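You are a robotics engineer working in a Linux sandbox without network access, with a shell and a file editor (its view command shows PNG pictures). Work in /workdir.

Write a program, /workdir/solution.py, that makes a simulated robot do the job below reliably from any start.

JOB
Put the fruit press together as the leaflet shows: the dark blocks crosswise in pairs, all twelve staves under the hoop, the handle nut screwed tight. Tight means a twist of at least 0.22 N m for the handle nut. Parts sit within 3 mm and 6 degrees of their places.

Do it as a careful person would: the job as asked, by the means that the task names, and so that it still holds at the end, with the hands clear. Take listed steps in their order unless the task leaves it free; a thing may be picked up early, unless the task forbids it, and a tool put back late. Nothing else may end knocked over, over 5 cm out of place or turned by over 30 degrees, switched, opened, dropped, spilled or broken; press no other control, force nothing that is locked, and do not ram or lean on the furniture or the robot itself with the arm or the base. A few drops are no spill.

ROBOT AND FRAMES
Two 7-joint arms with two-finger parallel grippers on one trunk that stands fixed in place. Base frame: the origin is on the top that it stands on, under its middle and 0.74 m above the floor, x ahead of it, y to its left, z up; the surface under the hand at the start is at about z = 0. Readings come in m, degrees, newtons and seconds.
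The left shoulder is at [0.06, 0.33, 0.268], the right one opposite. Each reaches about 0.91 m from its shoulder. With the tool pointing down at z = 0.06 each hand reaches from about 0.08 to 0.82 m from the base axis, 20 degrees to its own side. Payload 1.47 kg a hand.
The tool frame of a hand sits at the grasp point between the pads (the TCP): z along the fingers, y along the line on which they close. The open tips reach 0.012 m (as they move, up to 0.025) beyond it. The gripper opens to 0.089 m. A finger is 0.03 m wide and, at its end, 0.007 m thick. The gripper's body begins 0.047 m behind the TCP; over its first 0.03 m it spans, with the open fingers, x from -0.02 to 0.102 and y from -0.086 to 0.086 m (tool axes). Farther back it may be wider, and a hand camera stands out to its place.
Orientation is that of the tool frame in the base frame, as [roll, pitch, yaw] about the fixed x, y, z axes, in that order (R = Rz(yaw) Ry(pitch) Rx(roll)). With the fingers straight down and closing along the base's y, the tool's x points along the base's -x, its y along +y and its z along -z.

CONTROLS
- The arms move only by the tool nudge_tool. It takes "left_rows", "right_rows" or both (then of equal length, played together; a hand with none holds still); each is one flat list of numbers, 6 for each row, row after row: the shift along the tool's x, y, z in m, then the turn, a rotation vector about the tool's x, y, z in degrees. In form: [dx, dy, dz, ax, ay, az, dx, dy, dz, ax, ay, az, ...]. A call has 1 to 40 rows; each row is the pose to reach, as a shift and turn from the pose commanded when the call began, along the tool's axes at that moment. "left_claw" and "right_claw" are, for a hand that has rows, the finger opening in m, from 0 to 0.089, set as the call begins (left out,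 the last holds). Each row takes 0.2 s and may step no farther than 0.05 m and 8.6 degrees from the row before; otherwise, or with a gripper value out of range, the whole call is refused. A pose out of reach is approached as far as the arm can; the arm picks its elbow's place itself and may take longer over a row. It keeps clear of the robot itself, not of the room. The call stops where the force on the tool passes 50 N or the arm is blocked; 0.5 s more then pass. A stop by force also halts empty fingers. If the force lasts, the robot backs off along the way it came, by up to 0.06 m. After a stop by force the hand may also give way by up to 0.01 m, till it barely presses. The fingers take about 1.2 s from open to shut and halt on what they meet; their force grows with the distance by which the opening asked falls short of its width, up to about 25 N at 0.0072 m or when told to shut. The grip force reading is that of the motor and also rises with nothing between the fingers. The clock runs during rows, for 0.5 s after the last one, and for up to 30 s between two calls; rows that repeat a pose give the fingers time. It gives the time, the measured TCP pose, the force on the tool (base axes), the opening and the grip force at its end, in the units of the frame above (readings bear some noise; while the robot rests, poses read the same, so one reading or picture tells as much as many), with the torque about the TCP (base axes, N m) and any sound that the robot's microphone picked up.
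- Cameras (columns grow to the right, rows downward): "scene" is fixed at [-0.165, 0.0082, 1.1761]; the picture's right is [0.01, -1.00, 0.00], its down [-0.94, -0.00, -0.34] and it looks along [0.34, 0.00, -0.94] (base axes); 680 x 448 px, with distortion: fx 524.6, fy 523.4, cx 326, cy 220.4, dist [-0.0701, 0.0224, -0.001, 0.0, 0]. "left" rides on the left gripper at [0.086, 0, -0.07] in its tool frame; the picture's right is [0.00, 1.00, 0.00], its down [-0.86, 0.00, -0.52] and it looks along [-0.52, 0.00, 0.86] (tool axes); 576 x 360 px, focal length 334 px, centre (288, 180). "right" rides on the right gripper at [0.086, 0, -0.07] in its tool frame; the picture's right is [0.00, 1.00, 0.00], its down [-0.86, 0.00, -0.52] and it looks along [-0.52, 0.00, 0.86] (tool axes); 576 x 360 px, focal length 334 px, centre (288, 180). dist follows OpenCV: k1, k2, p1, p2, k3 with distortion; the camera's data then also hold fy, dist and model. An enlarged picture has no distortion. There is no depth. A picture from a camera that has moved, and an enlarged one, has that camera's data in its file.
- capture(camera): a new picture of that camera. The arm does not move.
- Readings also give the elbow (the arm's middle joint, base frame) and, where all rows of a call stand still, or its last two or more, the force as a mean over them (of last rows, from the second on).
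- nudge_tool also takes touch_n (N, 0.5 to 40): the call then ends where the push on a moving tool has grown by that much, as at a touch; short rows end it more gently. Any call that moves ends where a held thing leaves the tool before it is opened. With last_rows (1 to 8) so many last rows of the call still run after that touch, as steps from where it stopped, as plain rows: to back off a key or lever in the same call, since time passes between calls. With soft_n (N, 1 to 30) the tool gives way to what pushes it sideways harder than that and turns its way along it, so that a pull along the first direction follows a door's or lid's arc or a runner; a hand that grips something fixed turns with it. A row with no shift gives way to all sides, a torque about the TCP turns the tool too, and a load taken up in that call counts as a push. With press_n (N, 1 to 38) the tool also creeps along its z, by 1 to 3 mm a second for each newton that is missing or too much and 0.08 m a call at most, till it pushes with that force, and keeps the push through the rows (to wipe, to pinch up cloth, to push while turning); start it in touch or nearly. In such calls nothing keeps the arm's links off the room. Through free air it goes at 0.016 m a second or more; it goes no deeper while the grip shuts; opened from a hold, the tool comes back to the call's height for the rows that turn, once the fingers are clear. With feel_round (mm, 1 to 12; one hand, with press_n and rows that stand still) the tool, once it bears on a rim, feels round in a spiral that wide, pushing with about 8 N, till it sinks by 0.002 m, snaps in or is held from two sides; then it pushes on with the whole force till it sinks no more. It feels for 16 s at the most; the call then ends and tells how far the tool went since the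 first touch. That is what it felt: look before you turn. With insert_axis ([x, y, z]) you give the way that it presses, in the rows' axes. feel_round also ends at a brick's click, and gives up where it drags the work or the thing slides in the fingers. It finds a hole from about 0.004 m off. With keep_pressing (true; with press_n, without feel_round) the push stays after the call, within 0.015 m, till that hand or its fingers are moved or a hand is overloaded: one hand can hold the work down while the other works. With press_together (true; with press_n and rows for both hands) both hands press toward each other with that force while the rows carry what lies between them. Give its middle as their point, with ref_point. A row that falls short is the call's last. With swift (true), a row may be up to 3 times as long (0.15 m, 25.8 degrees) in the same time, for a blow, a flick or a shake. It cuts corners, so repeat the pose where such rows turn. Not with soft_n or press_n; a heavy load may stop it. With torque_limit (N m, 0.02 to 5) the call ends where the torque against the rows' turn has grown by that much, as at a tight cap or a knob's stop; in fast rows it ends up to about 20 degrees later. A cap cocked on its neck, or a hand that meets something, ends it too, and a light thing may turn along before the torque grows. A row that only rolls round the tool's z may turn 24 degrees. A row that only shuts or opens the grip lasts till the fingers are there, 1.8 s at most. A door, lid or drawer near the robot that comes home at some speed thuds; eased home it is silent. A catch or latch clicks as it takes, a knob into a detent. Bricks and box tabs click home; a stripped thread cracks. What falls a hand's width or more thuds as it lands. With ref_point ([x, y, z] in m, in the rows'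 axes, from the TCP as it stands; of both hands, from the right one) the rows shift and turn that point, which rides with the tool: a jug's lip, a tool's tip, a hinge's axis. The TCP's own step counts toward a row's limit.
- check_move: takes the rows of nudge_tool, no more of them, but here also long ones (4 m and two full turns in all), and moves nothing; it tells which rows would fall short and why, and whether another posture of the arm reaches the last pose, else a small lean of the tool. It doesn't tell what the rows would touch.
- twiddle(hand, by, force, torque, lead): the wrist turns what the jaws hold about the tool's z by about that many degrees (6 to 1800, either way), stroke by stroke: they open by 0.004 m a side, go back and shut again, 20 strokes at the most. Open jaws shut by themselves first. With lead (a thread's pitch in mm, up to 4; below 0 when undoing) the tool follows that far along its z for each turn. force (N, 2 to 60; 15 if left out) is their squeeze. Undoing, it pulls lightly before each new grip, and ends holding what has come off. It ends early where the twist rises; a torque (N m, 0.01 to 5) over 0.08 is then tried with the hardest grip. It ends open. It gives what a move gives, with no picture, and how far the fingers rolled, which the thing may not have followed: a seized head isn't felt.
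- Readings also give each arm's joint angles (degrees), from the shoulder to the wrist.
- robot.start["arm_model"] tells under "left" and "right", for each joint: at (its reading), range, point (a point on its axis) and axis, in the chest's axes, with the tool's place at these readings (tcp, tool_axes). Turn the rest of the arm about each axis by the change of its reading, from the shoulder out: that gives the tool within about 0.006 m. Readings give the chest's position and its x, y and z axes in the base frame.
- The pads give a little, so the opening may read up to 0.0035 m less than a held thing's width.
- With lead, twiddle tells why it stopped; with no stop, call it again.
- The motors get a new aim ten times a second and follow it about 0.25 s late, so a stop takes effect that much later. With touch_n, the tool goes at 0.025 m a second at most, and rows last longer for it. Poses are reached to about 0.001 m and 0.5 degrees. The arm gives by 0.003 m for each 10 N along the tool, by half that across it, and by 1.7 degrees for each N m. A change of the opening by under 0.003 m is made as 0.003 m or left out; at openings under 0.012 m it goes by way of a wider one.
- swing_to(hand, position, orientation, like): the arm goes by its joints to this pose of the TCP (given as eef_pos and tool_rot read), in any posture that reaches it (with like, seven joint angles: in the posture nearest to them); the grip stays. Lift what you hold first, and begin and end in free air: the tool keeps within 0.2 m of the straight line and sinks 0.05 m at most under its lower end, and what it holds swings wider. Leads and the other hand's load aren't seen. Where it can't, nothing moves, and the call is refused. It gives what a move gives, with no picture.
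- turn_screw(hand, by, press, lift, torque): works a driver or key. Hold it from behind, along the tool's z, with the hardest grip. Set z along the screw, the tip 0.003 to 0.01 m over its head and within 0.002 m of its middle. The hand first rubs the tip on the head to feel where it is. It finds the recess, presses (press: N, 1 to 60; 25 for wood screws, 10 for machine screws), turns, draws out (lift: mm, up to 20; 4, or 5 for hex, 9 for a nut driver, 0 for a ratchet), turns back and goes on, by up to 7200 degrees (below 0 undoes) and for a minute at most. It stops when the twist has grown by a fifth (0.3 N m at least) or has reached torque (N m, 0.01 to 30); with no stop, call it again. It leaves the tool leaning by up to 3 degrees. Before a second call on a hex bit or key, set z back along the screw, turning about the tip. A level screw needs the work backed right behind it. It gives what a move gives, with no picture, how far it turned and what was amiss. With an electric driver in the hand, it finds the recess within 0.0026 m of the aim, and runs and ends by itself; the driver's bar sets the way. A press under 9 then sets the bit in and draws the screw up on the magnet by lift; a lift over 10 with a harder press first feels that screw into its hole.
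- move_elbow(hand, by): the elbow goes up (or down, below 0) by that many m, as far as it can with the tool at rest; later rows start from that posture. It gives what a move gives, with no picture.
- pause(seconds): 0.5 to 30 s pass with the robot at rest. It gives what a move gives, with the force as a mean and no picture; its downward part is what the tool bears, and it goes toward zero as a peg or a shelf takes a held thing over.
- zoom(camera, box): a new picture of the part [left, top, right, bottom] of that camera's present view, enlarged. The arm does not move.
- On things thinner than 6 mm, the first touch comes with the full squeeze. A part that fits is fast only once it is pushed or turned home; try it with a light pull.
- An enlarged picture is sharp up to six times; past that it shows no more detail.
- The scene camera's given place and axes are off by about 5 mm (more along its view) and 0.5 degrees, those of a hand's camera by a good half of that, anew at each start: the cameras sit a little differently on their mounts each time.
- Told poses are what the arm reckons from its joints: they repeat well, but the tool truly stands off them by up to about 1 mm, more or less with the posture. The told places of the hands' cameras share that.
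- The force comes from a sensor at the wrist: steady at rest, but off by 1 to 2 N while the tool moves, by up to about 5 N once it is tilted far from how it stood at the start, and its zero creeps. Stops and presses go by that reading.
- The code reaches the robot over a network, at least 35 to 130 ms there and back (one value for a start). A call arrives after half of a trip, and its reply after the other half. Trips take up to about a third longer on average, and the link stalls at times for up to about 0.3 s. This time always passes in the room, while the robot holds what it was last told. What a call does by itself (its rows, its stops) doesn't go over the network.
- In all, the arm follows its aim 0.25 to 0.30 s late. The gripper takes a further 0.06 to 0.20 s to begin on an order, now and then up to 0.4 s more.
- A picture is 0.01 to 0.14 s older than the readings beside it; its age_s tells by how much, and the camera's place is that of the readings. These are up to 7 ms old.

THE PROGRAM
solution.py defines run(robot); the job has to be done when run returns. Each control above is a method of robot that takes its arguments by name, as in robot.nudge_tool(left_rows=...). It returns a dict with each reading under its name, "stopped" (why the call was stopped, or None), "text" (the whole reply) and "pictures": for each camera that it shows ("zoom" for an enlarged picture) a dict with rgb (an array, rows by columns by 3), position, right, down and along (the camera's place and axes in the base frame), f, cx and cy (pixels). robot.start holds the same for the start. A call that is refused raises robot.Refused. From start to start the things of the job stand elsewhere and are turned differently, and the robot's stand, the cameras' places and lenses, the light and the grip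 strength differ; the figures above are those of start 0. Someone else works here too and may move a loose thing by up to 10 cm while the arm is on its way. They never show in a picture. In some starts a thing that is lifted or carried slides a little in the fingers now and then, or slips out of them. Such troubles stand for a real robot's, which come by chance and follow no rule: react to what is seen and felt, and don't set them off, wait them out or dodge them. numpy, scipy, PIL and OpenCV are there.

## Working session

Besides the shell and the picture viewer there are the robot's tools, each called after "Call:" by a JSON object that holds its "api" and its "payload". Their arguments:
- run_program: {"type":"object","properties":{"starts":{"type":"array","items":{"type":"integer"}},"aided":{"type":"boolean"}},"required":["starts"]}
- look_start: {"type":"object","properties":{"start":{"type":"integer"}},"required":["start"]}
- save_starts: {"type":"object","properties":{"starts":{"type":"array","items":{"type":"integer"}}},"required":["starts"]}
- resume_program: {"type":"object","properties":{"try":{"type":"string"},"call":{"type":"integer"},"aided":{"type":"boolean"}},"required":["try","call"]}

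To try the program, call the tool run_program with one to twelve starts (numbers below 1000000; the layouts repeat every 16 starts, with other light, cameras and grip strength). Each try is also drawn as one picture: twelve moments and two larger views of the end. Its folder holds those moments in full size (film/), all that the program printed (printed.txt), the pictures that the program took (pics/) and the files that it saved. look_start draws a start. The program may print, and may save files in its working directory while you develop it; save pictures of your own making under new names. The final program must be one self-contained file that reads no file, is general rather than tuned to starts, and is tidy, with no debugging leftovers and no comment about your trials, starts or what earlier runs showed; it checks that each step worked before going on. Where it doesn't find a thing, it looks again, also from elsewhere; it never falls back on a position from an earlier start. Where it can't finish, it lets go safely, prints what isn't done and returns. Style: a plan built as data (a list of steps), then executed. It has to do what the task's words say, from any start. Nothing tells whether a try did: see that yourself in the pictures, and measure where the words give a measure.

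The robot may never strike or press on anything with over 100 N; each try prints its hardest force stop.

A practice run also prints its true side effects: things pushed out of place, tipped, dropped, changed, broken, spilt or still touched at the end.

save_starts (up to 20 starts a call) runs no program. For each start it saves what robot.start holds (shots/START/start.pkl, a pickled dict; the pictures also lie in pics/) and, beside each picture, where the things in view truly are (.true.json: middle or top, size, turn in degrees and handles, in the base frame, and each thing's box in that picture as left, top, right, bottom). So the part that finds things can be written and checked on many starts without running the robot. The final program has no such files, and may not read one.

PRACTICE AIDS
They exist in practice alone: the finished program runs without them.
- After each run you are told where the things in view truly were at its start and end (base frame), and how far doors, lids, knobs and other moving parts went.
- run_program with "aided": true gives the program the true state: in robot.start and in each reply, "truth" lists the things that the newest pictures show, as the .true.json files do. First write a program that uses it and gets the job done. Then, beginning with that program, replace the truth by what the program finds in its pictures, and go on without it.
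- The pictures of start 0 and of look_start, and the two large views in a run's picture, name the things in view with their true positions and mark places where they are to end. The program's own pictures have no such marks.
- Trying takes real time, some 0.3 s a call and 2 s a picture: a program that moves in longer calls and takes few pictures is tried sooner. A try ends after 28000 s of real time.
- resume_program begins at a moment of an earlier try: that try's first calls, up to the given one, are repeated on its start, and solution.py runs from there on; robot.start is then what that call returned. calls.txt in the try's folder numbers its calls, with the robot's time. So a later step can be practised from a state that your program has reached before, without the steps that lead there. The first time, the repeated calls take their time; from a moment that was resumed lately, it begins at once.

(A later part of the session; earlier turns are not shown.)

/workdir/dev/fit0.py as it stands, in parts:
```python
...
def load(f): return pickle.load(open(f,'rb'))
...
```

```bash
cd /workdir; cat src/60_room.py src/70_work.py
```

```text
# ---------------------------------------------------------------- knowing the table

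STOCK = ((FULL_RACK, 2), (DISC, 1), (HOOP, 1), (COLLAR, 1), (BLOCK, 4), (NUT, 1))
NUT_LYING = shift(z=HUB_RADIUS) @ ALONG_X @ shift(z=-HUB_HEIGHT / 2)
FIRST_LOOKS = (("left", 0.42, 0.42), ("right", 0.42, -0.05), ("right", 0.2, -0.12), ("right", 0.36, -0.5),
               ("left", 0.15, 0.15), ("left", 0.4, 0.15))
FURTHER_LOOKS = [("left" if y > 0 else "right", x, y) for y in (0.55, -0.4, 0.25, -0.15, -0.7, 0.02, 0.8) for x in (0.25, 0.55, 0.05)]
ON_TABLE = (0.01, 0.01, 0.0002, 0.1, 0.1, 10)
UNCALIBRATED = (0.01, 0.01, 0.008, 0.4, 0.4, 3)
FROM_AFAR = (0.005, 0.003, 0.002, 0.002)
FROM_NEAR = (0.005, 0.003, 0.0015, 0.001, 0.0006)


def viewpoint(target, distance, heading, elevation):
    """The tool pose from which the camera looks at a point, so many degrees below the horizon."""
    tool = pointing_down(heading, elevation - 90 + CAMERA_TILT)
    return shift(*(target - carry(tool @ CAMERA_MOUNT, np.array([0, 0, distance])))) @ tool


def resting_poses(shape):
    """The poses, about the origin, in which a thing is laid out on the table."""
    if shape is NUT:
        return [turn(z=angle) @ NUT_LYING for angle in range(0, 360, 12)]
    return [turn(z=angle) for angle in range(0, shape.period or 1, 6 if shape.radius > 0.08 else 12)]


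def merit(match):
    return match.edges * match.colour * min(1, 0.4 + match.share)


def believable(match, share=0.45):
    return match.edges > 0.6 and match.colour > 0.6 and match.share > share


def cheapest(routes):
    return min(filter(None, routes), key=lambda route: route.cost, default=None)


class Room:
    """Finds the things on the table and keeps track of them."""

    def __init__(self, rig):
        self.rig, self.things = rig, rig.things
        self.pan = None
        self.seated = {}
        self.at_work = None

    def area(self):
        return np.array([(-0.08, self.rig.side_wall - (0.45 if self.pan is None else 0)), (self.rig.far_wall, 1.0)])

    def loose(self, shape):
        return [thing for thing in self.things if thing.shape is shape and thing not in self.seated]

    def move_pan(self, pose):
        self.pan.pose = pose
        for thing, seat in self.seated.items():
            thing.pose = pose @ seat

    def park(self, hand):
        """Take a hand up and to its own side, out of the other's way."""
        rig, arm = self.rig, self.rig.arms[hand]
        side, middle = -arm.mirror, self.pan.pose[:3, 3]
        routes = []
        for x in (0.2, 0.32, 0.44):
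            for y in (0.38, 0.48, 0.58):
                for heading in (0, -90 * side, 180):
                    pose = shift(x, middle[1] + side * y, 0.36) @ pointing_down(heading)
                    route = rig.route(hand, [pose]) if rig.hand_gap(pose, WIDE_OPEN) > 0.04 else None
                    if route:
                        nearest = np.linalg.norm(arm.balls(route.posture[None])[0, arm.ball_links > 2, :2] - middle[:2], axis=1).min()
                        routes.append(route._replace(cost=route.cost + 6 * max(0, 0.42 - nearest)))
        rig.travel(cheapest(routes))

    def call_on(self, hand):
        """Give a hand the middle of the table."""
        if self.at_work != hand:
            self.park(self.rig.other(hand))
            self.at_work = hand

    def look(self, hand, target, distance, headings=range(0, 360, 45), elevations=(90, 75, 60), radius=None):
        """A picture of a point from the handiest of several sides."""
        rig, target = self.rig, np.array(target)
        routes = []
        for heading in headings:
            for elevation in elevations:
                pose = viewpoint(target, distance, heading, elevation)
                route = rig.route(hand, [pose]) if rig.hand_gap(pose, rig.opening(hand)) > 0.02 else None
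                routes.append(route and route._replace(cost=route.cost + 0.01 * abs(elevation - elevations[0])))
        rig.travel(cheapest(routes))
        return rig.picture(hand, radius and target, radius)

    def sightings(self, shape, views, poses=None, area=None, ignoring=None, spread=ON_TABLE):
        """Believable places of a shape in the views where nothing else is known to be; the best first."""
        others = [thing for thing in self.things if thing is not ignoring and thing.shape is not UNSEEN]
        area = self.area() if area is None else area
        matches = [refit(Thing(shape, pose), view, spread, FROM_AFAR, others)
                   for view in views for pose in hunt(view, shape, poses or resting_poses(shape), others, area)]
        bases = np.array([arm.shoulder[:2] for arm in self.rig.arms.values()])
        found = []
        for match in sorted(filter(believable, matches), key=merit, reverse=True):
            thing = Thing(shape, match.pose)
            skin = carry(match.pose, shape.skin)
            if (all(np.mean(other.gaps(skin, 0) < -0.002) < 0.1 for other in others)
                    and all(np.linalg.norm(thing.middle - other.middle) > 0.6 * shape.radius for other in found)
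                    and np.linalg.norm(skin[:, None, :2] - bases, axis=2).min() > 0.05):
                found.append(thing)
        return found

    def find_walls(self, views):
        rig, known = self.rig, [thing for thing in self.things if thing.shape is not UNSEEN]
        side = table_edge(views, 1, np.arange(rig.side_wall + 0.02, -1.1, -0.003), spaced(0.1, 0.72, 0.005), 0.2, known)
        far = table_edge(views, 0, np.arange(0.7, 1.1, 0.003), spaced(-0.9, 0.9, 0.005), 0.12, known)
        rig.side_wall = rig.side_wall if side is None else side + 0.005
        rig.far_wall = rig.far_wall if far is None else far - 0.005

    def find_leaflet(self, views):
        """Put the leaflet's stand in the place of the room that was kept free for it."""
        known = [thing for thing in self.things if thing.shape is not UNSEEN]
        spots = np.stack(np.meshgrid(spaced(0.42, 0.72, 0.005), self.pan.pose[1, 3] + spaced(-0.4, 0.4, 0.005), 0.0), -1).reshape(-1, 3)
        points, directions = LEAFLET.solids[0].edges(np.zeros(3), 0.025)
        points, directions = points[::2], directions[::2]
        angles = range(-12, 13, 2)
        scores = np.zeros((len(angles), len(spots)))
        for view in views:
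            maps = view.edge_maps * view.unblocked(known)
            for row, angle in zip(scores, angles):
                row += view.support(maps, carry(turn(z=angle), points) + spots[:, None], carry(turn(z=angle), directions)).mean(1)
        angle, spot = np.unravel_index(scores.argmax(), scores.shape)
        note("leaflet", scores.max())
        if scores.max() > 0.3:
            self.things[:] = known + [Thing(LEAFLET, shift(*spots[spot]) @ turn(z=angles[angle]))]

    def turn_pan(self, shape, views, angles):
        """Turn the pan's frame by that one of the angles at which the views bear out a shape best."""
        poses = [self.pan.pose @ turn(z=angle) for angle in angles]
        others = [thing for thing in self.things if thing.shape not in (shape, UNSEEN)]
        worth = [sum((match.edges - 0.3) * match.share for match in (judge(Thing(shape, pose), view, others) for view in views))
                 for pose in poses]
        note("turn", shape.name, np.round(np.sort(worth)[-3:], 1))
        self.move_pan(poses[np.argmax(worth)])

    def calibrate(self, hand):
        """Learn how the camera sits on its hand from views of the pan from all round."""
        rig, views, seen = self.rig, [], []
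        self.call_on(hand)
        target = carry(self.pan.pose, np.array([0, 0, 0.05]))
        first = heading_of(rig.pose(hand) @ turn(y=180))
        for quarter, distance in enumerate((0.28, 0.28, 0.28, 0.28, 0.38)):
            headings = first + 90 * quarter + np.array([0, -20, 20])
            try:
                view = self.look(hand, target, distance, headings, (85, 75) if quarter == 4 else (62, 75))
            except Trouble:
                continue
            near = self.pan.pose[:2, 3] + [[-0.025], [0.025]]
            matches = [refit(Thing(PAN, pose), view, UNCALIBRATED, (0.003, 0.003, 0.002, 0.001))
                       for height in spaced(-0.015, 0.015, 0.006)
                       for pose in hunt(view, PAN, [shift(z=height) @ turn(z=heading_of(self.pan.pose))], [], near, 1)]
            for match in sorted(filter(believable, matches), key=merit)[-1:]:
                views.append(view)
                seen.append(match.pose)
        if len(views) < 3:
            raise Trouble(f"the {hand} camera did not see the pan from enough sides")

        def pan_pose(values):
            return self.pan.pose @ shift(*values[6:8]) @ turn(z=values[8])

        def poses_of(values):
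            return [view.camera @ inverse(pose_of(values[:6])) @ inverse(view.camera) @ pan_pose(values) for view in views]

        def improve(seen):
            values = adjust(PAN, views, poses_of, (0.004, 0.004, 0.008) + (0.6,) * 3 + (0.02, 0.02, 3), (0.002, 0.0015, 0.001), seen=seen)
            rig.camera_error[hand] = rig.camera_error[hand] @ pose_of(values[:6])
            self.move_pan(pan_pose(values))

        improve(seen)
        self.turn_pan(PAN, views, range(-14, 15, 2))
        improve(None)
        note("calib", hand, len(views), twist_of(rig.camera_error[hand]), self.pan.pose[:2, 3], round(heading_of(self.pan.pose), 1), np.round([judge(self.pan, view).edges for view in views], 2))
        return views

    def count_stock(self, views):
        """Add what the views show of the parts that are still missing, and tell whether all are there."""
        for shape, count in STOCK:
            missing = count - len(self.loose(RACK if shape is FULL_RACK else shape))
            for thing in self.sightings(shape, views)[:missing] if missing else ():
                if shape is FULL_RACK:
                    self.things += [Thing(RACK, thing.pose)] + [Thing(STAVE, thing.pose @ place) for place in RACK_PLACES]
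                else:
                    self.things.append(thing)
        return all(len(self.loose(RACK if shape is FULL_RACK else shape)) == count for shape, count in STOCK)

    def take_stock(self):
        """Find the walls, the pan and all parts, and calibrate both cameras."""
        rig, further = self.rig, iter(FURTHER_LOOKS)
        rig.ground = SPINDLE_TOP
        self.things.append(Thing(UNSEEN, np.eye(4)))
        views = [View(rig, hand, rig.robot.start["pictures"][hand]) for hand in HANDS]

        def overlook(hand, x, y):
            try:
                if self.pan:
                    self.call_on(hand)
                views.append(self.look(hand, (x, y, 0), 0.5, (0, 180, -45, -90, 45, 90) if abs(y) > 0.45 else (0, 180)))
            except Trouble as trouble:
                note(trouble)

        def look_further(what):
            look = next(further, None)
            if look is None:
                raise Trouble(f"could not find {what}")
            overlook(*look)

        for look in FIRST_LOOKS:
            overlook(*look)
        for hand in HANDS:
            rig.table_colour[hand] = np.median(np.vstack([view.table_pixels() for view in views if view.hand == hand]), axis=0)
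        pans = self.sightings(PAN, views[2:], spread=UNCALIBRATED)
        while not pans:
            look_further("the pan")
            pans = self.sightings(PAN, views[-1:], spread=UNCALIBRATED)
        self.pan = Thing(PAN, levelled(pans[0].pose))
        self.things.append(self.pan)
        self.find_walls(views)
        close = self.calibrate("right") + self.calibrate("left")
        self.turn_pan(SPOUT, close, range(0, 360, 30))
        self.find_leaflet(views)
        self.find_walls(views)
        rig.ground = 0.0
        complete = self.count_stock(views)
        while not complete:
            look_further("all parts")
            complete = self.count_stock(views[-1:])
        note("walls", rig.side_wall, rig.far_wall, [(t.shape.name, t.pose[:2, 3].round(3).tolist(), round(heading_of(t.pose))) for t in self.things if t.shape is not STAVE])


# ---------------------------------------------------------------- handling the parts

Grip = namedtuple("Grip", "pose width approach release")
Choice = namedtuple("Choice", "cost hand thing grip source goal")
IN_FINGERS = (0.002, 0.0004, 0.002, 0.5, 2.5, 0.5)
PAN_IN_PLACE = (0.002, 0.002, 0.0005, 0.15, 0.15, 0.5)
OVER_PRESS = 0.152


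def grip(tips, width, approach, release, heading=0.0, lean=0.0, bank=0.0, corner=0.0):
    """A grip in a part's frame, with the finger tips (or a point aside from their middle) at a place."""
    pose = shift(*tips) @ pointing_down(heading, lean, bank) @ shift(corner, 0, -tip_reach(width))
    return Grip(pose, width, approach, release)


GRIPS = {
    DISC: [grip((0, 0, DISC_THICKNESS + 0.0015), 0.028, 0.05, 0.042, lean=lean, corner=0.016) for lean in (40, 32)],
    BLOCK: [grip((0, 0, 0.008), 0.074, WIDE_OPEN, WIDE_OPEN, lean=lean) for lean in (12, -12)],
    COLLAR: [grip((0, 0, 0.0115), 0.030, 0.052, 0.044)],
    STAVE: [grip((0, 0, STAVE_LENGTH - 0.026), 0.010, 0.03, 0.02, heading=90)],
    HOOP: [grip((0.069, 0, 0.0025), 0.020, 0.042, 0.03, heading=heading) for heading in (90, -90)]}


def alike(shape, pose, step=30):
    """The poses that look the same as this one."""
    return [pose @ turn(z=angle) for angle in range(0, 360, shape.period or step)]


class Worker:
    """Takes parts up and puts them in their places."""

    def __init__(self, rig, room):
        self.rig, self.room = rig, room

    def descent(self, hand, pose, opening, height, spare, with_other=True):
        """The route by which the tool comes straight down to a pose, if there is room for it."""
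        rig = self.rig
        gap = min(rig.hand_gap(raised(pose, lift), opening, spare) for lift in (0, 0.02, 0.05))
        route = rig.route(hand, [raised(pose, height), pose], with_other) if gap > 0 else None
        balls = gripper_balls(opening)
        rig.ground -= 1
        gap = rig.room_gaps(carry(pose, balls[:, :3]), balls[:, 3], spare).min()
        rig.ground += 1
        return route and route._replace(cost=route.cost + 30 * max(0, 0.015 - gap))

    def choose(self, shape, seats):
        """The cheapest choice of hand, part, grip and seat."""
        rig, room, choices = self.rig, self.room, []
        for hand in HANDS:
            for hold in GRIPS[shape]:
                sources = []
                for thing in room.loose(shape):
                    for pose in alike(shape, thing.pose):
                        route = self.descent(hand, pose @ hold.pose, hold.approach, 0.09, [thing], False)
                        sources += [(route.cost, thing, pose)] if route else []
                goals = []
                for seat in seats if sources else ():
                    for goal in alike(shape, seat):
                        route = self.descent(hand, room.pan.pose @ goal @ hold.pose, hold.release, OVER_PRESS - goal[2, 3], [], False)
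                        goals += [(route.cost, goal)] if route else []
                if goals:
                    (one, thing, source), (other, goal) = (min(options, key=lambda option: option[0]) for options in (sources, goals))
                    choices.append(Choice(one + other + 0.4 * (hand != room.at_work), hand, thing, hold, source, goal))
        if not choices:
            raise Trouble(f"no hand can bring a {shape.name} to its place")
        return min(choices, key=lambda choice: choice.cost)

    def group_of(self, thing):
        """The things that stand and move together with this one."""
        for rack in self.room.loose(RACK) if thing.shape is STAVE else ():
            staves = [stave for stave in self.room.loose(STAVE) if rack.gaps(stave.pose[None, :3, 3], 0)[0] < 0]
            if thing in staves:
                return [rack] + staves
        return [thing]

    def examine(self, hand, thing):
        """Look at a thing from where the hand is and correct its pose."""
        group = self.group_of(thing)
        first, others = group[0], [other for other in self.rig.things if other not in group]
        whole = Thing(Shape(first.shape.name, 360, [solid.moved(inverse(first.pose) @ member.pose)
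                                                    for member in group for solid in member.shape.solids]), first.pose)
        view = self.rig.picture(hand, whole.middle, whole.shape.radius + 0.015)
        match = refit(whole, view, (0.003, 0.003, 0.0003, 0.3, 0.3, 3), FROM_NEAR, others)
        note("examine", thing.shape.name, show(inverse(first.pose) @ match.pose), np.round(match[1:], 2))
        if not believable(match, 0.3):
            raise Trouble(f"the {thing.shape.name} is not where it was")
        change = match.pose @ inverse(first.pose)
        for member in group:
            member.pose = change @ member.pose

    def pick(self, hand, thing, hold, source):
        rig = self.rig
        self.room.call_on(hand)
        thing.pose = source
        if abs(rig.opening(hand) - hold.approach) > 0.004:
            rig.claw(hand, hold.approach)
        route = self.descent(hand, thing.pose @ hold.pose, hold.approach, 0.09, [thing])
        rig.travel(route)
        self.examine(hand, thing)
        pose = thing.pose @ hold.pose
        rig.slide(hand, raised(pose, 0.035))
        stopped = rig.slide(hand, pose, step=0.005, touch_n=8)
        note("down", show(inverse(pose) @ rig.pose(hand)), stopped)
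        if stopped:
            raise Trouble(f"the fingers met something at the {thing.shape.name}")
        width = rig.claw(hand, 0)
        note("width", width, rig.force(hand))
        if not -0.005 < width - hold.width < 0.003:
            raise Trouble(f"the fingers missed the {thing.shape.name}")
        rig.load[hand] = Load(thing, inverse(hold.pose))
        rig.things.remove(thing)
        stopped = rig.slide(hand, raised(pose, 0.025), step=0.008) or rig.slide(hand, raised(pose, 0.12))
        note("lifted", rig.opening(hand), rig.force(hand), stopped)

    def look_at_load(self, hand):
        rig, (thing, in_hand) = self.rig, self.rig.load[hand]
        thing.pose = rig.pose(hand) @ in_hand
        view = rig.picture(hand)
        match = refit(thing, view, IN_FINGERS, (0.003, 0.002, 0.001, 0.0006, 0.0004), axes=view.tool)
        note("in hand", show(inverse(thing.pose) @ match.pose), np.round(match[1:], 2))
        thing.pose = match.pose
        rig.load[hand] = Load(thing, inverse(view.tool) @ match.pose)
        return view

    def look_at_pan(self, view, others=()):
        pan = self.room.pan
        match = refit(pan, view, PAN_IN_PLACE, (0.003, 0.002, 0.001, 0.001), self.rig.things + list(others))
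        note("pan", show(inverse(pan.pose) @ match.pose), np.round(match[1:], 2))
        if believable(match, 0.15):
            self.room.move_pan(levelled(match.pose, 0))
            return match.pose
        return pan.pose

    def place(self, hand, hold, goal, mouth):
        rig, room, thing = self.rig, self.room, self.rig.load[hand].thing
        rig.travel(self.descent(hand, room.pan.pose @ goal @ hold.pose, hold.release, OVER_PRESS - goal[2, 3], []))
        pan = self.look_at_pan(self.look_at_load(hand), [thing])
        seat = pan @ goal @ inverse(rig.load[hand].in_hand)
        rig.settle(hand, raised(seat, OVER_PRESS - goal[2, 3] - 0.005))
        if mouth < OVER_PRESS - 0.02:
            rig.settle(hand, raised(seat, mouth + 0.008 - goal[2, 3]))
        self.look_at_pan(self.look_at_load(hand), [thing])
        stopped = rig.slide(hand, raised(seat, -0.004), step=0.005, touch_n=6)
        note("seat", show(inverse(seat @ rig.load[hand].in_hand) @ rig.pose(hand) @ rig.load[hand].in_hand), rig.force(hand), stopped)
        rig.claw(hand, hold.release)
        rig.load[hand] = None
        thing.pose = room.pan.pose @ goal
        room.seated[thing] = goal
        rig.things.append(thing)
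        rig.slide(hand, shift(z=0.2 - min(carry(rig.pose(hand), gripper_balls(hold.release)[:, :3])[:, 2])) @ rig.pose(hand))
        view = rig.picture(hand)
        self.look_at_pan(view)
        match = refit(thing, view, (0.002, 0.002, 0.002, 1, 1, 2), FROM_NEAR, rig.things)
        note("placed", show(inverse(thing.pose) @ match.pose), np.round(match[1:], 2))

    def fit_part(self, shape, seats, mouth):
        taken = [seat[:3, 3] for thing, seat in self.room.seated.items() if thing.shape is shape]
        free = [seat for seat in seats if all(np.linalg.norm(seat[:3, 3] - place) > 0.005 for place in taken)]
        choice = self.choose(shape, free)
        note("==", shape.name, choice.hand, round(choice.cost, 2))
        self.pick(choice.hand, choice.thing, choice.grip, choice.source)
        self.place(choice.hand, choice.grip, choice.goal, mouth)
```

```bash
cd /workdir; cat dev/note.py dev/rec.py dev/p_a.py dev/lib.py dev/mk.sh dev/mont.py; cat runs/011_start33/printed.txt; ls runs/011_start33 runs/011_start33/pics | head -80
```

```text
def note(*a):
    print(f"[{getattr(globals().get('REC'),'n','')}]",*a)
def show(p):
    t=twist_of(p); return '('+' '.join(f'{v*1000:.1f}' for v in t[:3])+' | '+' '.join(f'{v:.1f}' for v in t[3:])+')'


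# ---- development only: record every call
import pickle as _pk, time as _time, traceback as _tb
class _Rec:
    def __init__(s, r):
        s._r = r; s.start = r.start; s.Refused = r.Refused; s.n = 0; s.f = open('calls.pkl', 'wb'); s._dump('start', {}, r.start)
    def _dump(s, name, k, rep):
        if isinstance(rep, dict):
            rep = dict(rep)
            if rep.get('pictures'):
                rep['pictures'] = {c: {a: (cv2.imencode('.png', b)[1].tobytes() if a == 'rgb' else b) for a, b in p.items()} for c, p in rep['pictures'].items()}
        _pk.dump((name, k, rep), s.f); s.f.flush()
    def __getattr__(s, name):
        def call(**k):
            try: rep = getattr(s._r, name)(**k)
            except s._r.Refused as e:
                s._dump(name, k, str(e)); raise
            s.n += 1; s._dump(name, k, rep); return rep
        return call
_run = run
def run(robot):
    global REC
    np.set_printoptions(precision=4, suppress=True, linewidth=200)
    REC = _Rec(robot); t = _time.time(); c = _time.process_time()
    try: _run(REC)
    except Exception: print(_tb.format_exc()[-1500:])
    print('calls', REC.n, 'real', round(_time.time() - t), 'cpu', round(_time.process_time() - c))
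def run(robot):
    rig=Rig(robot);room=Room(rig);room.take_stock();w=Worker(rig,room)
    z=FLOOR+DISC_THICKNESS
    w.fit_part(DISC,[shift(z=FLOOR)],SPINDLE_TOP)
    for lay in (0,0,1,1):
        w.fit_part(BLOCK,[turn(z=90*lay)@shift(x,0,z+lay*BLOCK_HEIGHT) for x in(-.029,.029)],z+lay*BLOCK_HEIGHT+.01)
    w.fit_part(COLLAR,[shift(z=z+2*BLOCK_HEIGHT)],SPINDLE_TOP)
    for k in range(12):
        w.fit_part(STAVE,[turn(z=a)@shift(SLOT_RADIUS,0,FLOOR) for a in range(0,360,30)],.045)
    w.fit_part(HOOP,[shift(z=.115)],.132)
"""offline helpers: load the sources, replay records"""
import pickle,glob,sys,time,os,json
import numpy as np, cv2
np.set_printoptions(precision=4,suppress=True,linewidth=200)
def source(ns,upto='99'):
    for f in sorted(glob.glob('/workdir/src/*.py')):
        if os.path.basename(f)[:2]<=upto: exec(compile(open(f).read(),f,'exec'),ns)
def record(run):
    out=[];f=open(run+'/calls.pkl','rb')
    while True:
        try: out.append(pickle.load(f))
        except EOFError: return out
def decode(rep):
    if isinstance(rep,dict) and rep.get('pictures'):
        rep=dict(rep);rep['pictures']={c:{a:(cv2.imdecode(np.frombuffer(b,np.uint8),1) if a=='rgb' else b) for a,b in p.items()} for c,p in rep['pictures'].items()}
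    return rep
class Stub:
    class Refused(Exception): pass
    def __init__(s,start): s.start=start
def views_of(ns,run,start=True):
    rec=record(run);rig=ns['Rig'](Stub(decode(rec[0][2])));vs=[]
    if start: vs=[ns['View'](rig,h,rig.robot.start['pictures'][h]) for h in('left','right')]
    for v in vs: v.n=0
    for n,(name,k,rep) in enumerate(rec[1:],1):
        if not isinstance(rep,dict): continue
        if 'left_eef_pos' in rep: rig.state=rep
        if name in('capture','zoom'):
            vs.append(ns['View'](rig,k['camera'],decode(rep)['pictures']['zoom' if name=='zoom' else k['camera']]));vs[-1].n=n
    return rig,vs
def truth(layout): return json.load(open(f'/workdir/shots/{layout%16}/pics/000_scene.true.json'))['things']
def draw(view,things,others=(),sc=1,label=''):
    im=cv2.resize(np.clip(view.rgb[:,:,::-1],0,255).astype(np.uint8),None,fx=sc,fy=sc,interpolation=cv2.INTER_CUBIC)
    for t in things:
        o=view.outline(t,others)
        for u in (view.project(o.points)+.5)*sc:
            if 0<=u[0]<im.shape[1]-1 and 0<=u[1]<im.shape[0]-1: im[int(u[1]),int(u[0])]=(0,255,0); im[int(u[1]),int(u[0])+1]=(0,255,0)
    cv2.putText(im,label,(4,14),0,.5,(0,255,255),1)
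    return im
def sheet(ims,cols,out='/workdir/tmp/a.png'):
    ims=list(ims)
    while len(ims)%cols: ims.append(ims[0]*0)
    cv2.imwrite(out,np.vstack([np.hstack(ims[i:i+cols]) for i in range(0,len(ims),cols)]))
class End(BaseException): pass
class Replay:
    """gives the recorded replies in their order"""
    class Refused(Exception): pass
    def __init__(s,run,upto=10**9):
        s.rec=record(run);s.start=decode(s.rec[0][2]);s.i=0;s.n=0;s.upto=upto
    def __getattr__(s,name):
        def call(**k):
            s.i+=1
            if s.i>=len(s.rec) or s.n>=s.upto or s.rec[s.i][0]!=name:
                print('replay ends at',s.n,'asked',name,'had',s.rec[s.i][0] if s.i<len(s.rec) else None); raise End
            if isinstance(s.rec[s.i][2],str): raise s.Refused(s.rec[s.i][2])
            s.n+=1; return decode(s.rec[s.i][2])
        return call
def calls(run,a=0,b=10**9):
    n=0
    for name,k,rep in record(run)[1:]:
        n+=isinstance(rep,dict)
        if not a<=n<=b: continue
        if isinstance(rep,str): print(n,name,'REFUSED',rep);continue
        h=k.get('hand') or k.get('camera') or ('left' if 'left_rows' in k else 'right')
        o={a:b for a,b in k.items() if not a.endswith('rows') and a not in('position','orientation','like','hand','camera')}
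        if h+'_eef_pos' in rep and name not in('capture','zoom'): print(n,name[:5],h[0],o or '',rep[h+'_eef_pos'],rep[h+'_tool_rot'],'F',rep[h+'_contact_force'],'w',rep[h+'_opening'],rep['clock'],rep['stopped'] or '')
        else: print(n,name,h[0])
#!/bin/bash
# usage: mk.sh files... (relative to /workdir)
cd /workdir; cat "$@" > solution.py; python3 -m py_compile solution.py
import sys,cv2,numpy as np
out=sys.argv[1];cols=int(sys.argv[2]);ims=[]
for f in sys.argv[3:]:
    im=cv2.imread(f)
    if im is None: print('missing',f);continue
    im=cv2.resize(im,(576,int(576*im.shape[0]/im.shape[1]))) if im.shape[1]!=576 else im
    cv2.putText(im,f.split('/')[-1][:-4],(4,16),0,.55,(0,255,255),1);ims.append(im)
H=max(i.shape[0] for i in ims);ims=[np.pad(i,((0,H-i.shape[0]),(0,0),(0,0))) for i in ims]
while len(ims)%cols: ims.append(np.zeros_like(ims[0]))
cv2.imwrite(out,np.vstack([np.hstack(ims[i:i+cols]) for i in range(0,len(ims),cols)]))
[23] turn pan [2.4 2.4 2.7]
[23] calib right 5 [-0.0011 -0.0022 -0.0005 -0.0754 -0.4369  0.4019] [ 0.3614 -0.0698] -0.5 [0.8  0.8  0.84 0.81 0.92]
[36] turn pan [2.  2.  2.3]
[36] calib left 5 [ 0.0005 -0.0013 -0.0072  0.2026 -0.1922 -0.3977] [ 0.3599 -0.0695] 0.3 [0.74 0.74 0.79 0.79 0.72]
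[36] turn spout [-0.9 -0.9  0.2]
[36] leaflet 0.873854722827673
[36] walls -0.7107242952238997 0.785 [('pole', [0.0, 0.0], 0), ('pan', [0.36, -0.069], 0), ('leaflet', [0.592, -0.117], 0), ('rack', [0.495, 0.178], 3), ('rack', [0.477, -0.286], 167), ('disc', [0.247, 0.118], 0), ('hoop', [0.268, -0.293], 1), ('collar', [0.236, -0.461], 0), ('block', [0.316, 0.22], 87), ('block', [0.396, 0.404], 139), ('block', [0.363, 0.129], 6), ('block', [0.094, 0.198], 107), ('nut', [0.459, -0.465], -52)]
[36] == disc left 0.46
[39] examine disc (2.2 -2.6 0.1 | 0.1 -0.1 -0.0) [0.91 0.84 0.77]
[41] down (0.5 0.2 0.4 | 0.1 -0.2 -0.0) None
[42] width 0.028 [-0.5  0.2 -0.3]
[44] lifted 0.0268 [ 0.1  0.  -2. ] None
[48] in hand (1.7 -0.3 0.4 | 0.3 0.6 0.0) [0.93 0.7  0.77]
[48] pan (0.1 0.1 -1.2 | -0.0 0.0 0.0) [0.68 1.   0.22]
[52] in hand (-0.2 -0.2 0.7 | 0.2 -0.3 0.0) [0.93 0.7  0.77]
[52] pan (0.4 0.0 -1.3 | -0.0 -0.0 0.0) [0.82 1.   0.25]
[53] seat (-0.8 -0.1 1.8 | -0.1 0.2 -0.0) [-0.1 -0.1 -0.7] stopped in row 26 (left hand): the force on the tool changed by as much as was asked; the commanded pose now lies on the row's line, as far along as the tool got
[56] pan (-0.2 -0.3 1.1 | -0.0 0.1 0.0) [0.62 0.83 0.54]
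[56] placed (-0.1 -0.5 0.9 | -0.2 -0.3 0.0) [1.   0.84 0.51]
[56] == block left 0.42
[59] examine block (-0.6 -0.8 -0.5 | 0.0 -0.5 0.3) [0.92 0.92 1.  ]
[61] down (-0.2 -0.2 0.4 | -0.0 -0.1 -0.2) None
[62] width 0.0744 [-0.9 -0.1  0.5]
[63] lifted 0.0576 [-0.5 -0.1  0. ] stopped in row 5 (left hand): the held thing left the tool; the commanded pose is now the measured one
[67] in hand (1.1 0.0 0.0 | 0.1 1.4 -0.1) [0.14 0.   0.77]
[67] pan (0.2 0.4 0.3 | -0.0 0.2 0.0) [0.75 0.91 0.66]
[72] in hand (-0.3 0.1 -0.4 | 0.1 1.1 -0.1) [0.31 0.12 0.77]
[72] pan (0.3 -0.0 -0.1 | -0.0 0.0 -0.0) [0.95 0.97 0.58]
[73] seat (-0.2 0.8 10.7 | 0.1 -0.1 -0.1) [-0.3 -0.3  0.6] stopped in row 4 (left hand): the force on the tool changed by as much as was asked; the commanded pose now lies on the row's line, as far along as the tool got
[76] pan (-0.2 0.0 0.4 | -0.0 0.2 0.0) [0.71 0.89 0.81]
[76] placed (2.6 1.0 1.2 | -0.0 0.1 -0.2) [0.28 0.41 0.86]
[76] == block left 0.48
[78] examine block (0.1 4.5 -0.4 | -0.1 0.5 0.4) [0.81 1.   1.  ]
[80] down (0.3 -0.5 -0.4 | 0.0 0.2 -0.0) None
[81] width 0.074 [-0.6  0.1  0.5]
[83] lifted 0.074 [-0.7 -0.1 -0.2] None
[87] in hand (2.5 -0.2 -2.5 | -0.1 -0.2 0.1) [0.99 0.99 0.82]
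[87] pan (-0.1 0.1 0.1 | 0.0 0.2 -0.0) [0.72 0.98 0.71]
[94] in hand (0.7 -0.0 0.0 | 0.0 -0.8 0.1) [0.94 0.99 0.83]
[94] pan (0.2 -0.3 -0.4 | 0.1 0.2 0.0) [0.67 0.98 0.6 ]
[95] seat (0.3 0.2 -2.1 | 0.2 -0.3 -0.1) [-0.5 -0.3  0.9] stopped in row 6 (left hand): the force on the tool changed by as much as was asked; the commanded pose now lies on the row's line, as far along as the tool got
[98] pan (-0.2 0.3 0.2 | -0.0 0.1 -0.1) [0.7  0.95 0.77]
[98] placed (-1.6 -0.8 -2.9 | -0.0 0.2 0.2) [0.94 0.94 0.77]
[98] == block left 0.63
[100] examine block (-1.0 0.2 -0.3 | 0.0 -0.0 0.8) [0.76 1.   1.  ]
[102] down (-0.2 0.1 -0.2 | -0.0 0.1 -0.3) None
[103] width 0.074 [-1.5 -0.4  4.2]
[105] lifted 0.074 [-0.7 -0.3 -0.2] None
[109] in hand (0.9 0.4 -6.1 | 0.0 4.3 0.0) [0.91 1.   0.88]
[109] pan (-1.0 0.7 0.6 | -0.0 0.1 0.1) [0.72 0.89 0.63]
[114] in hand (0.6 0.1 -0.5 | 0.1 0.1 0.1) [0.79 0.91 0.88]
[114] pan (-0.0 -0.1 0.0 | 0.0 0.1 -0.1) [0.85 0.94 0.51]
[115] seat (-0.7 0.1 -4.4 | -0.1 -0.0 -0.1) [-0.5  0.1 -0.2] None
[118] pan (0.0 0.1 0.7 | 0.0 0.1 0.1) [0.71 0.88 0.72]
[118] placed (-2.8 -0.1 -0.8 | -0.1 -0.2 0.7) [0.4  0.92 0.88]
[118] == block right 2.43
Traceback (most recent call last):
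  File "solution.py", line 1330, in run
    try: _run(REC)
         ~~~~^^^^^
  File "solution.py", line 1300, in run
    w.fit_part(BLOCK,[turn(z=90*lay)@shift(x,0,z+lay*BLOCK_HEIGHT) for x in(-.029,.029)],z+lay*BLOCK_HEIGHT+.01)
    ~~~~~~~~~~^^^^^^^^^^^^^^^^^^^^^^^^^^^^^^^^^^^^^^^^^^^^^^^^^^^^^^^^^^^^^^^^^^^^^^^^^^^^^^^^^^^^^^^^^^^^^^^^^^
  File "solution.py", line 1287, in fit_part
    self.pick(choice.hand, choice.thing, choice.grip, choice.source)
    ~~~~~~~~~^^^^^^^^^^^^^^^^^^^^^^^^^^^^^^^^^^^^^^^^^^^^^^^^^^^^^^^
  File "solution.py", line 1224, in pick
    rig.travel(route)
    ~~~~~~~~~~^^^^^^^
  File "solution.py", line 573, in travel
    raise Trouble("out of reach")
<run_path>.Trouble: out of reach

calls 119 real 267 cpu 65
runs/011_start33:
calls.pkl
calls.txt
film
film.png
pics
printed.txt
solution.py

runs/011_start33/pics:
000_left.json
000_left.png
000_right.json
000_right.png
000_scene.json
000_scene.png
002_left.json
002_left.png
005_right.json
005_right.png
007_right.json
007_right.png
009_right.json
009_right.png
012_left.json
012_left.png
014_left.json
014_left.png
018_right.json
018_right.png
021_right.json
021_right.png
024_right.json
024_right.png
026_right.json
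026_right.png
029_right.json
029_right.png
036_left.json
036_left.png
038_left.json
038_left.png
041_left.json
041_left.png
043_left.json
043_left.png
046_left.json
046_left.png
050_zoom.json
050_zoom.png
061_left.json
061_left.png
065_left.json
065_left.png
070_left.json
070_left.png
074_zoom.json
074_zoom.png
083_left.json
083_left.png
089_left.json
089_left.png
094_left.json
094_left.png
096_zoom.json
096_zoom.png
106_left.json
106_left.png
114_left.json
114_left.png
119_left.json
119_left.png
121_zoom.json
121_zoom.png
132_left.json
132_left.png
137_left.json
137_left.png
141_left.json
141_left.png
```

View /workdir/start0/pics/000_scene.png

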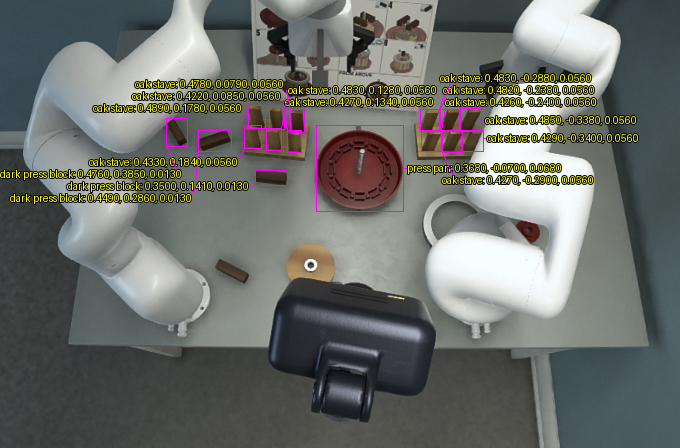

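```bash
cd /workdir; cat runs/011_start39/printed.txt | cut -c1-170; python3 dev/mont.py tmp/a.png 3 runs/011_start33/pics/{061,065,070,083,089,094,106,114,119,132,137,141}_left.png
```

```text
[25] turn pan [2.8 2.8 3.1]
[25] calib right 5 [-0.0028 -0.0014  0.0043 -0.227   0.3169 -0.1882] [0.2916 0.1451] -0.4 [0.91 0.93 0.9  0.89 0.94]
[36] turn pan [2.7 2.7 3. ]
[36] calib left 5 [-0.0017 -0.0019 -0.0005 -0.2386  0.1842  0.1948] [0.2897 0.1465] -0.7 [0.91 0.88 0.89 0.91 0.92]
[36] turn spout [-0.9 -0.8  0.2]
[36] leaflet 0.7176358103752136
[36] walls -0.5098454204058459 0.791 [('pole', [0.0, 0.0], 0), ('pan', [0.29, 0.146], -91), ('leaflet', [0.572, 0.109], 0), ('rack', [0.488, -0.086], 172), ('rack', [0.47
[36] == disc left 0.72
[39] examine disc (-1.1 1.6 0.6 | -0.0 -0.1 -0.1) [0.96 0.9  0.78]
[41] down (0.3 -0.3 -0.2 | 0.1 0.1 0.2) None
[42] width 0.0268 [0.7 0.  1.3]
[44] lifted 0.0268 [ 0.8  0.7 -0.2] None
[48] in hand (-0.4 0.1 0.5 | 0.1 0.2 -0.0) [0.93 0.8  0.77]
[48] pan (0.6 -0.0 -0.5 | -0.0 -0.1 0.0) [0.98 0.5  0.13]
[50] in hand (-0.1 -0.0 0.3 | -0.0 -0.2 0.0) [0.92 0.82 0.77]
[50] pan (0.4 -0.0 -0.6 | -0.0 0.0 0.0) [0.98 0.61 0.17]
[51] seat (0.4 1.0 1.0 | 0.1 0.1 0.4) [-0.2 -0.3  0.6] stopped in row 26 (left hand): the force on the tool changed by as much as was asked; the commanded pose now lies o
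[54] pan (0.0 0.0 0.5 | 0.0 -0.0 -0.1) [0.91 0.94 0.55]
[54] placed (0.2 0.4 1.6 | -0.1 0.1 -0.0) [0.99 0.94 0.52]
[54] == block left 0.45
[59] examine block (1.3 -0.7 -0.6 | -0.0 -0.8 -0.7) [1.   0.99 1.  ]
[61] down (0.0 0.3 -0.4 | -0.1 -0.3 0.2) None
[62] width 0.074 [-0.3 -0.2  0.3]
[64] lifted 0.074 [ 0.1 -0.1 -0.5] None
[68] in hand (1.0 0.1 -3.4 | 0.0 5.0 0.1) [0.98 0.94 0.76]
[68] pan (-1.0 -0.1 0.6 | -0.0 0.0 0.1) [0.86 0.91 0.64]
[74] in hand (1.1 -0.2 -0.3 | -0.0 -0.4 0.0) [0.71 0.6  0.87]
[74] pan (-0.0 0.1 0.6 | -0.0 -0.1 0.0) [0.95 0.94 0.48]
[75] seat (1.2 -0.4 2.6 | -0.1 -0.1 -0.1) [ 0.5 -1.  -0.4] stopped in row 6 (left hand): the force on the tool changed by as much as was asked; the commanded pose now lie
[78] pan (-0.1 -0.1 0.6 | -0.0 -0.1 0.1) [0.87 0.87 0.74]
[78] placed (2.4 0.1 -2.1 | -0.0 -0.1 0.5) [0.91 0.99 0.69]
[78] == block right 1.18
[81] examine block (1.1 1.6 -0.4 | -0.0 0.7 -0.2) [0.76 1.   1.  ]
[83] down (0.4 -0.0 0.2 | 0.1 -0.1 0.0) None
[84] width 0.074 [0.1 0.  0.5]
[86] lifted 0.074 [ 0.2 -0.3 -0.4] None
[90] in hand (0.2 0.2 -4.8 | -0.1 2.8 0.2) [0.86 0.95 0.89]
[90] pan (3.1 2.4 0.3 | -0.0 0.1 0.2) [0.91 0.88 0.61]
[95] in hand (0.9 -0.1 0.2 | 0.0 -0.6 -0.0) [0.74 0.63 0.87]
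[95] pan (0.1 0.1 0.2 | 0.0 0.0 0.0) [0.97 0.95 0.46]
[96] seat (0.1 -0.2 -3.9 | 0.1 0.3 0.1) [ 0.4 -0.4 -0.5] None
[99] pan (-0.4 0.0 0.3 | 0.0 0.0 -0.0) [0.9  0.92 0.76]
[99] placed (-0.8 -1.2 -1.9 | -0.0 0.1 0.2) [0.9  0.98 0.79]
[99] == block left 1.69
[102] examine block (0.8 1.1 -0.7 | -0.0 -0.1 0.8) [0.77 0.93 1.  ]
[104] down (-0.2 0.1 0.5 | -0.1 0.1 0.2) None
[105] width 0.0 [-1.6 -0.5 11.1]
Traceback (most recent call last):
  File "solution.py", line 1330, in run
    try: _run(REC)
         ~~~~^^^^^
  File "solution.py", line 1300, in run
    w.fit_part(BLOCK,[turn(z=90*lay)@shift(x,0,z+lay*BLOCK_HEIGHT) for x in(-.029,.029)],z+lay*BLOCK_HEIGHT+.01)
    ~~~~~~~~~~^^^^^^^^^^^^^^^^^^^^^^^^^^^^^^^^^^^^^^^^^^^^^^^^^^^^^^^^^^^^^^^^^^^^^^^^^^^^^^^^^^^^^^^^^^^^^^^^^^
  File "solution.py", line 1287, in fit_part
    self.pick(choice.hand, choice.thing, choice.grip, choice.source)
    ~~~~~~~~~^^^^^^^^^^^^^^^^^^^^^^^^^^^^^^^^^^^^^^^^^^^^^^^^^^^^^^^
  File "solution.py", line 1235, in pick
    raise Trouble(f"the fingers missed the {thing.shape.name}")
<run_path>.Trouble: the fingers missed the block

calls 105 real 252 cpu 64
```

View /workdir/tmp/a.png

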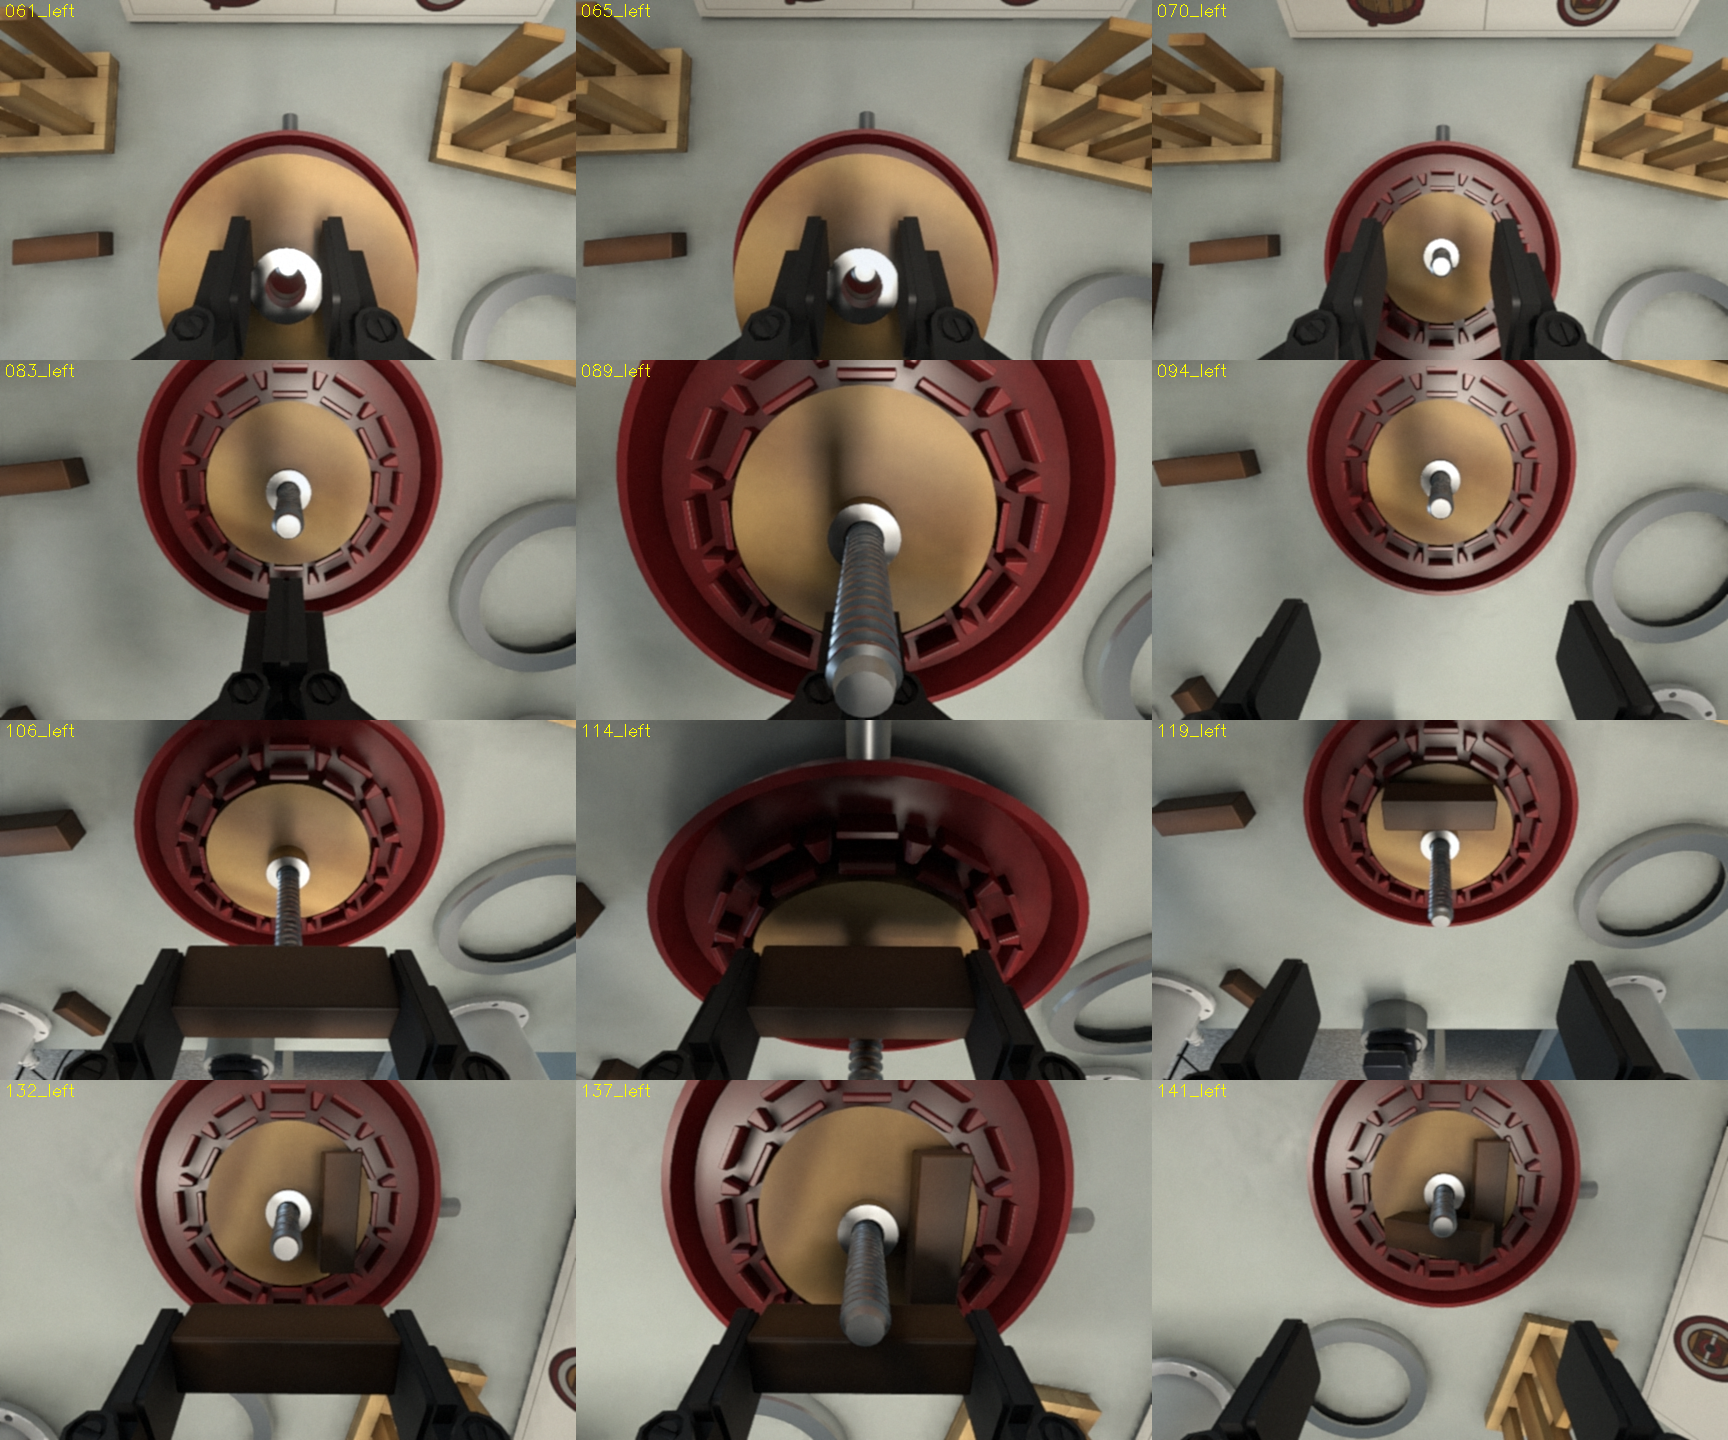

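```bash
cd /workdir; python3 - <<'E'
import json
for t in json.load(open('shots/0/pics/000_scene.true.json'))['things'][:20]: print(t)
E
ls runs/011_start39/pics | grep png | tail -22 | tr '\n' ' '
python3 - <<'E'
import cv2,numpy as np
a=cv2.imread('/workdir/runs/011_start33/pics/096_zoom.png');b=cv2.imread('/workdir/runs/011_start33/pics/121_zoom.png')
c=cv2.imread('/workdir/runs/011_start33/pics/106_left.png')[200:340,160:420];d=cv2.imread('/workdir/runs/011_start33/pics/132_left.png')[200:340,160:420]
print(a.shape,b.shape)
g=lambda i:(255*(i/255.)**0.6).astype(np.uint8)
W=a.shape[1]
c=cv2.resize(c,(W,int(W*140/260)),interpolation=cv2.INTER_CUBIC);d=cv2.resize(d,(W,int(W*140/260)),interpolation=cv2.INTER_CUBIC)
cv2.imwrite('/workdir/tmp/a.png',np.vstack([np.hstack([g(a),g(b)]),np.hstack([g(c),g(d)])]))
E
```

```text
{'name': 'press pan', 'centre': [0.368, -0.07, 0.068], 'size': [0.206, 0.223, 0.135], 'yaw': -90.0, 'tilt': 0, 'foot_top_z': [0.0, 0.135], 'box': [316, 125, 403, 211]}
{'name': 'oak stave', 'centre': [0.433, 0.184, 0.056], 'size': [0.01, 0.028, 0.1], 'yaw': -6.0, 'tilt': 0, 'foot_top_z': [0.006, 0.106], 'box': [244, 125, 261, 148]}
{'name': 'oak stave', 'centre': [0.427, 0.134, 0.056], 'size': [0.01, 0.028, 0.1], 'yaw': -6.0, 'tilt': 0, 'foot_top_z': [0.006, 0.106], 'box': [266, 128, 281, 150]}
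{'name': 'oak stave', 'centre': [0.422, 0.085, 0.056], 'size': [0.01, 0.028, 0.1], 'yaw': -6.0, 'tilt': 0, 'foot_top_z': [0.006, 0.106], 'box': [287, 130, 301, 152]}
{'name': 'oak stave', 'centre': [0.489, 0.178, 0.056], 'size': [0.01, 0.028, 0.1], 'yaw': -6.0, 'tilt': 0, 'foot_top_z': [0.006, 0.106], 'box': [248, 105, 265, 128]}
{'name': 'oak stave', 'centre': [0.483, 0.128, 0.056], 'size': [0.01, 0.028, 0.1], 'yaw': -6.0, 'tilt': 0, 'foot_top_z': [0.006, 0.106], 'box': [269, 107, 284, 129]}
{'name': 'oak stave', 'centre': [0.478, 0.079, 0.056], 'size': [0.01, 0.028, 0.1], 'yaw': -6.0, 'tilt': 0, 'foot_top_z': [0.006, 0.106], 'box': [290, 109, 304, 132]}
{'name': 'oak stave', 'centre': [0.426, -0.24, 0.056], 'size': [0.01, 0.028, 0.1], 'yaw': 2.0, 'tilt': 0, 'foot_top_z': [0.006, 0.106], 'box': [421, 130, 441, 151]}
{'name': 'oak stave', 'centre': [0.427, -0.29, 0.056], 'size': [0.01, 0.028, 0.1], 'yaw': 2.0, 'tilt': 0, 'foot_top_z': [0.006, 0.106], 'box': [442, 130, 462, 152]}
{'name': 'oak stave', 'centre': [0.429, -0.34, 0.056], 'size': [0.01, 0.028, 0.1], 'yaw': 2.0, 'tilt': 0, 'foot_top_z': [0.006, 0.106], 'box': [462, 130, 483, 151]}
{'name': 'oak stave', 'centre': [0.482, -0.238, 0.056], 'size': [0.01, 0.028, 0.1], 'yaw': 2.0, 'tilt': 0, 'foot_top_z': [0.006, 0.106], 'box': [420, 109, 439, 131]}
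{'name': 'oak stave', 'centre': [0.483, -0.288, 0.056], 'size': [0.01, 0.028, 0.1], 'yaw': 2.0, 'tilt': 0, 'foot_top_z': [0.006, 0.106], 'box': [440, 109, 460, 131]}
{'name': 'oak stave', 'centre': [0.485, -0.338, 0.056], 'size': [0.01, 0.028, 0.1], 'yaw': 2.0, 'tilt': 0, 'foot_top_z': [0.006, 0.106], 'box': [459, 108, 481, 131]}
{'name': 'dark press block', 'centre': [0.476, 0.385, 0.013], 'size': [0.074, 0.022, 0.026], 'yaw': -148.0, 'tilt': 0, 'foot_top_z': [0.0, 0.026], 'box': [166, 118, 187, 146]}
{'name': 'dark press block', 'centre': [0.35, 0.141, 0.013], 'size': [0.074, 0.022, 0.026], 'yaw': -97.0, 'tilt': 0, 'foot_top_z': [0.0, 0.026], 'box': [255, 170, 287, 185]}
{'name': 'dark press block', 'centre': [0.449, 0.286, 0.013], 'size': [0.074, 0.022, 0.026], 'yaw': 111.0, 'tilt': 0, 'foot_top_z': [0.0, 0.026], 'box': [198, 130, 231, 151]}
023_right.png 026_right.png 028_right.png 031_right.png 035_left.png 038_left.png 041_left.png 043_left.png 046_left.png 050_zoom.png 061_left.png 063_left.png 068_left.png 074_zoom.png 085_left.png 091_left.png 096_left.png 100_zoom.png 110_right.png 116_right.png 120_right.png 124_zoom.png (360, 576, 3) (360, 576, 3)
```

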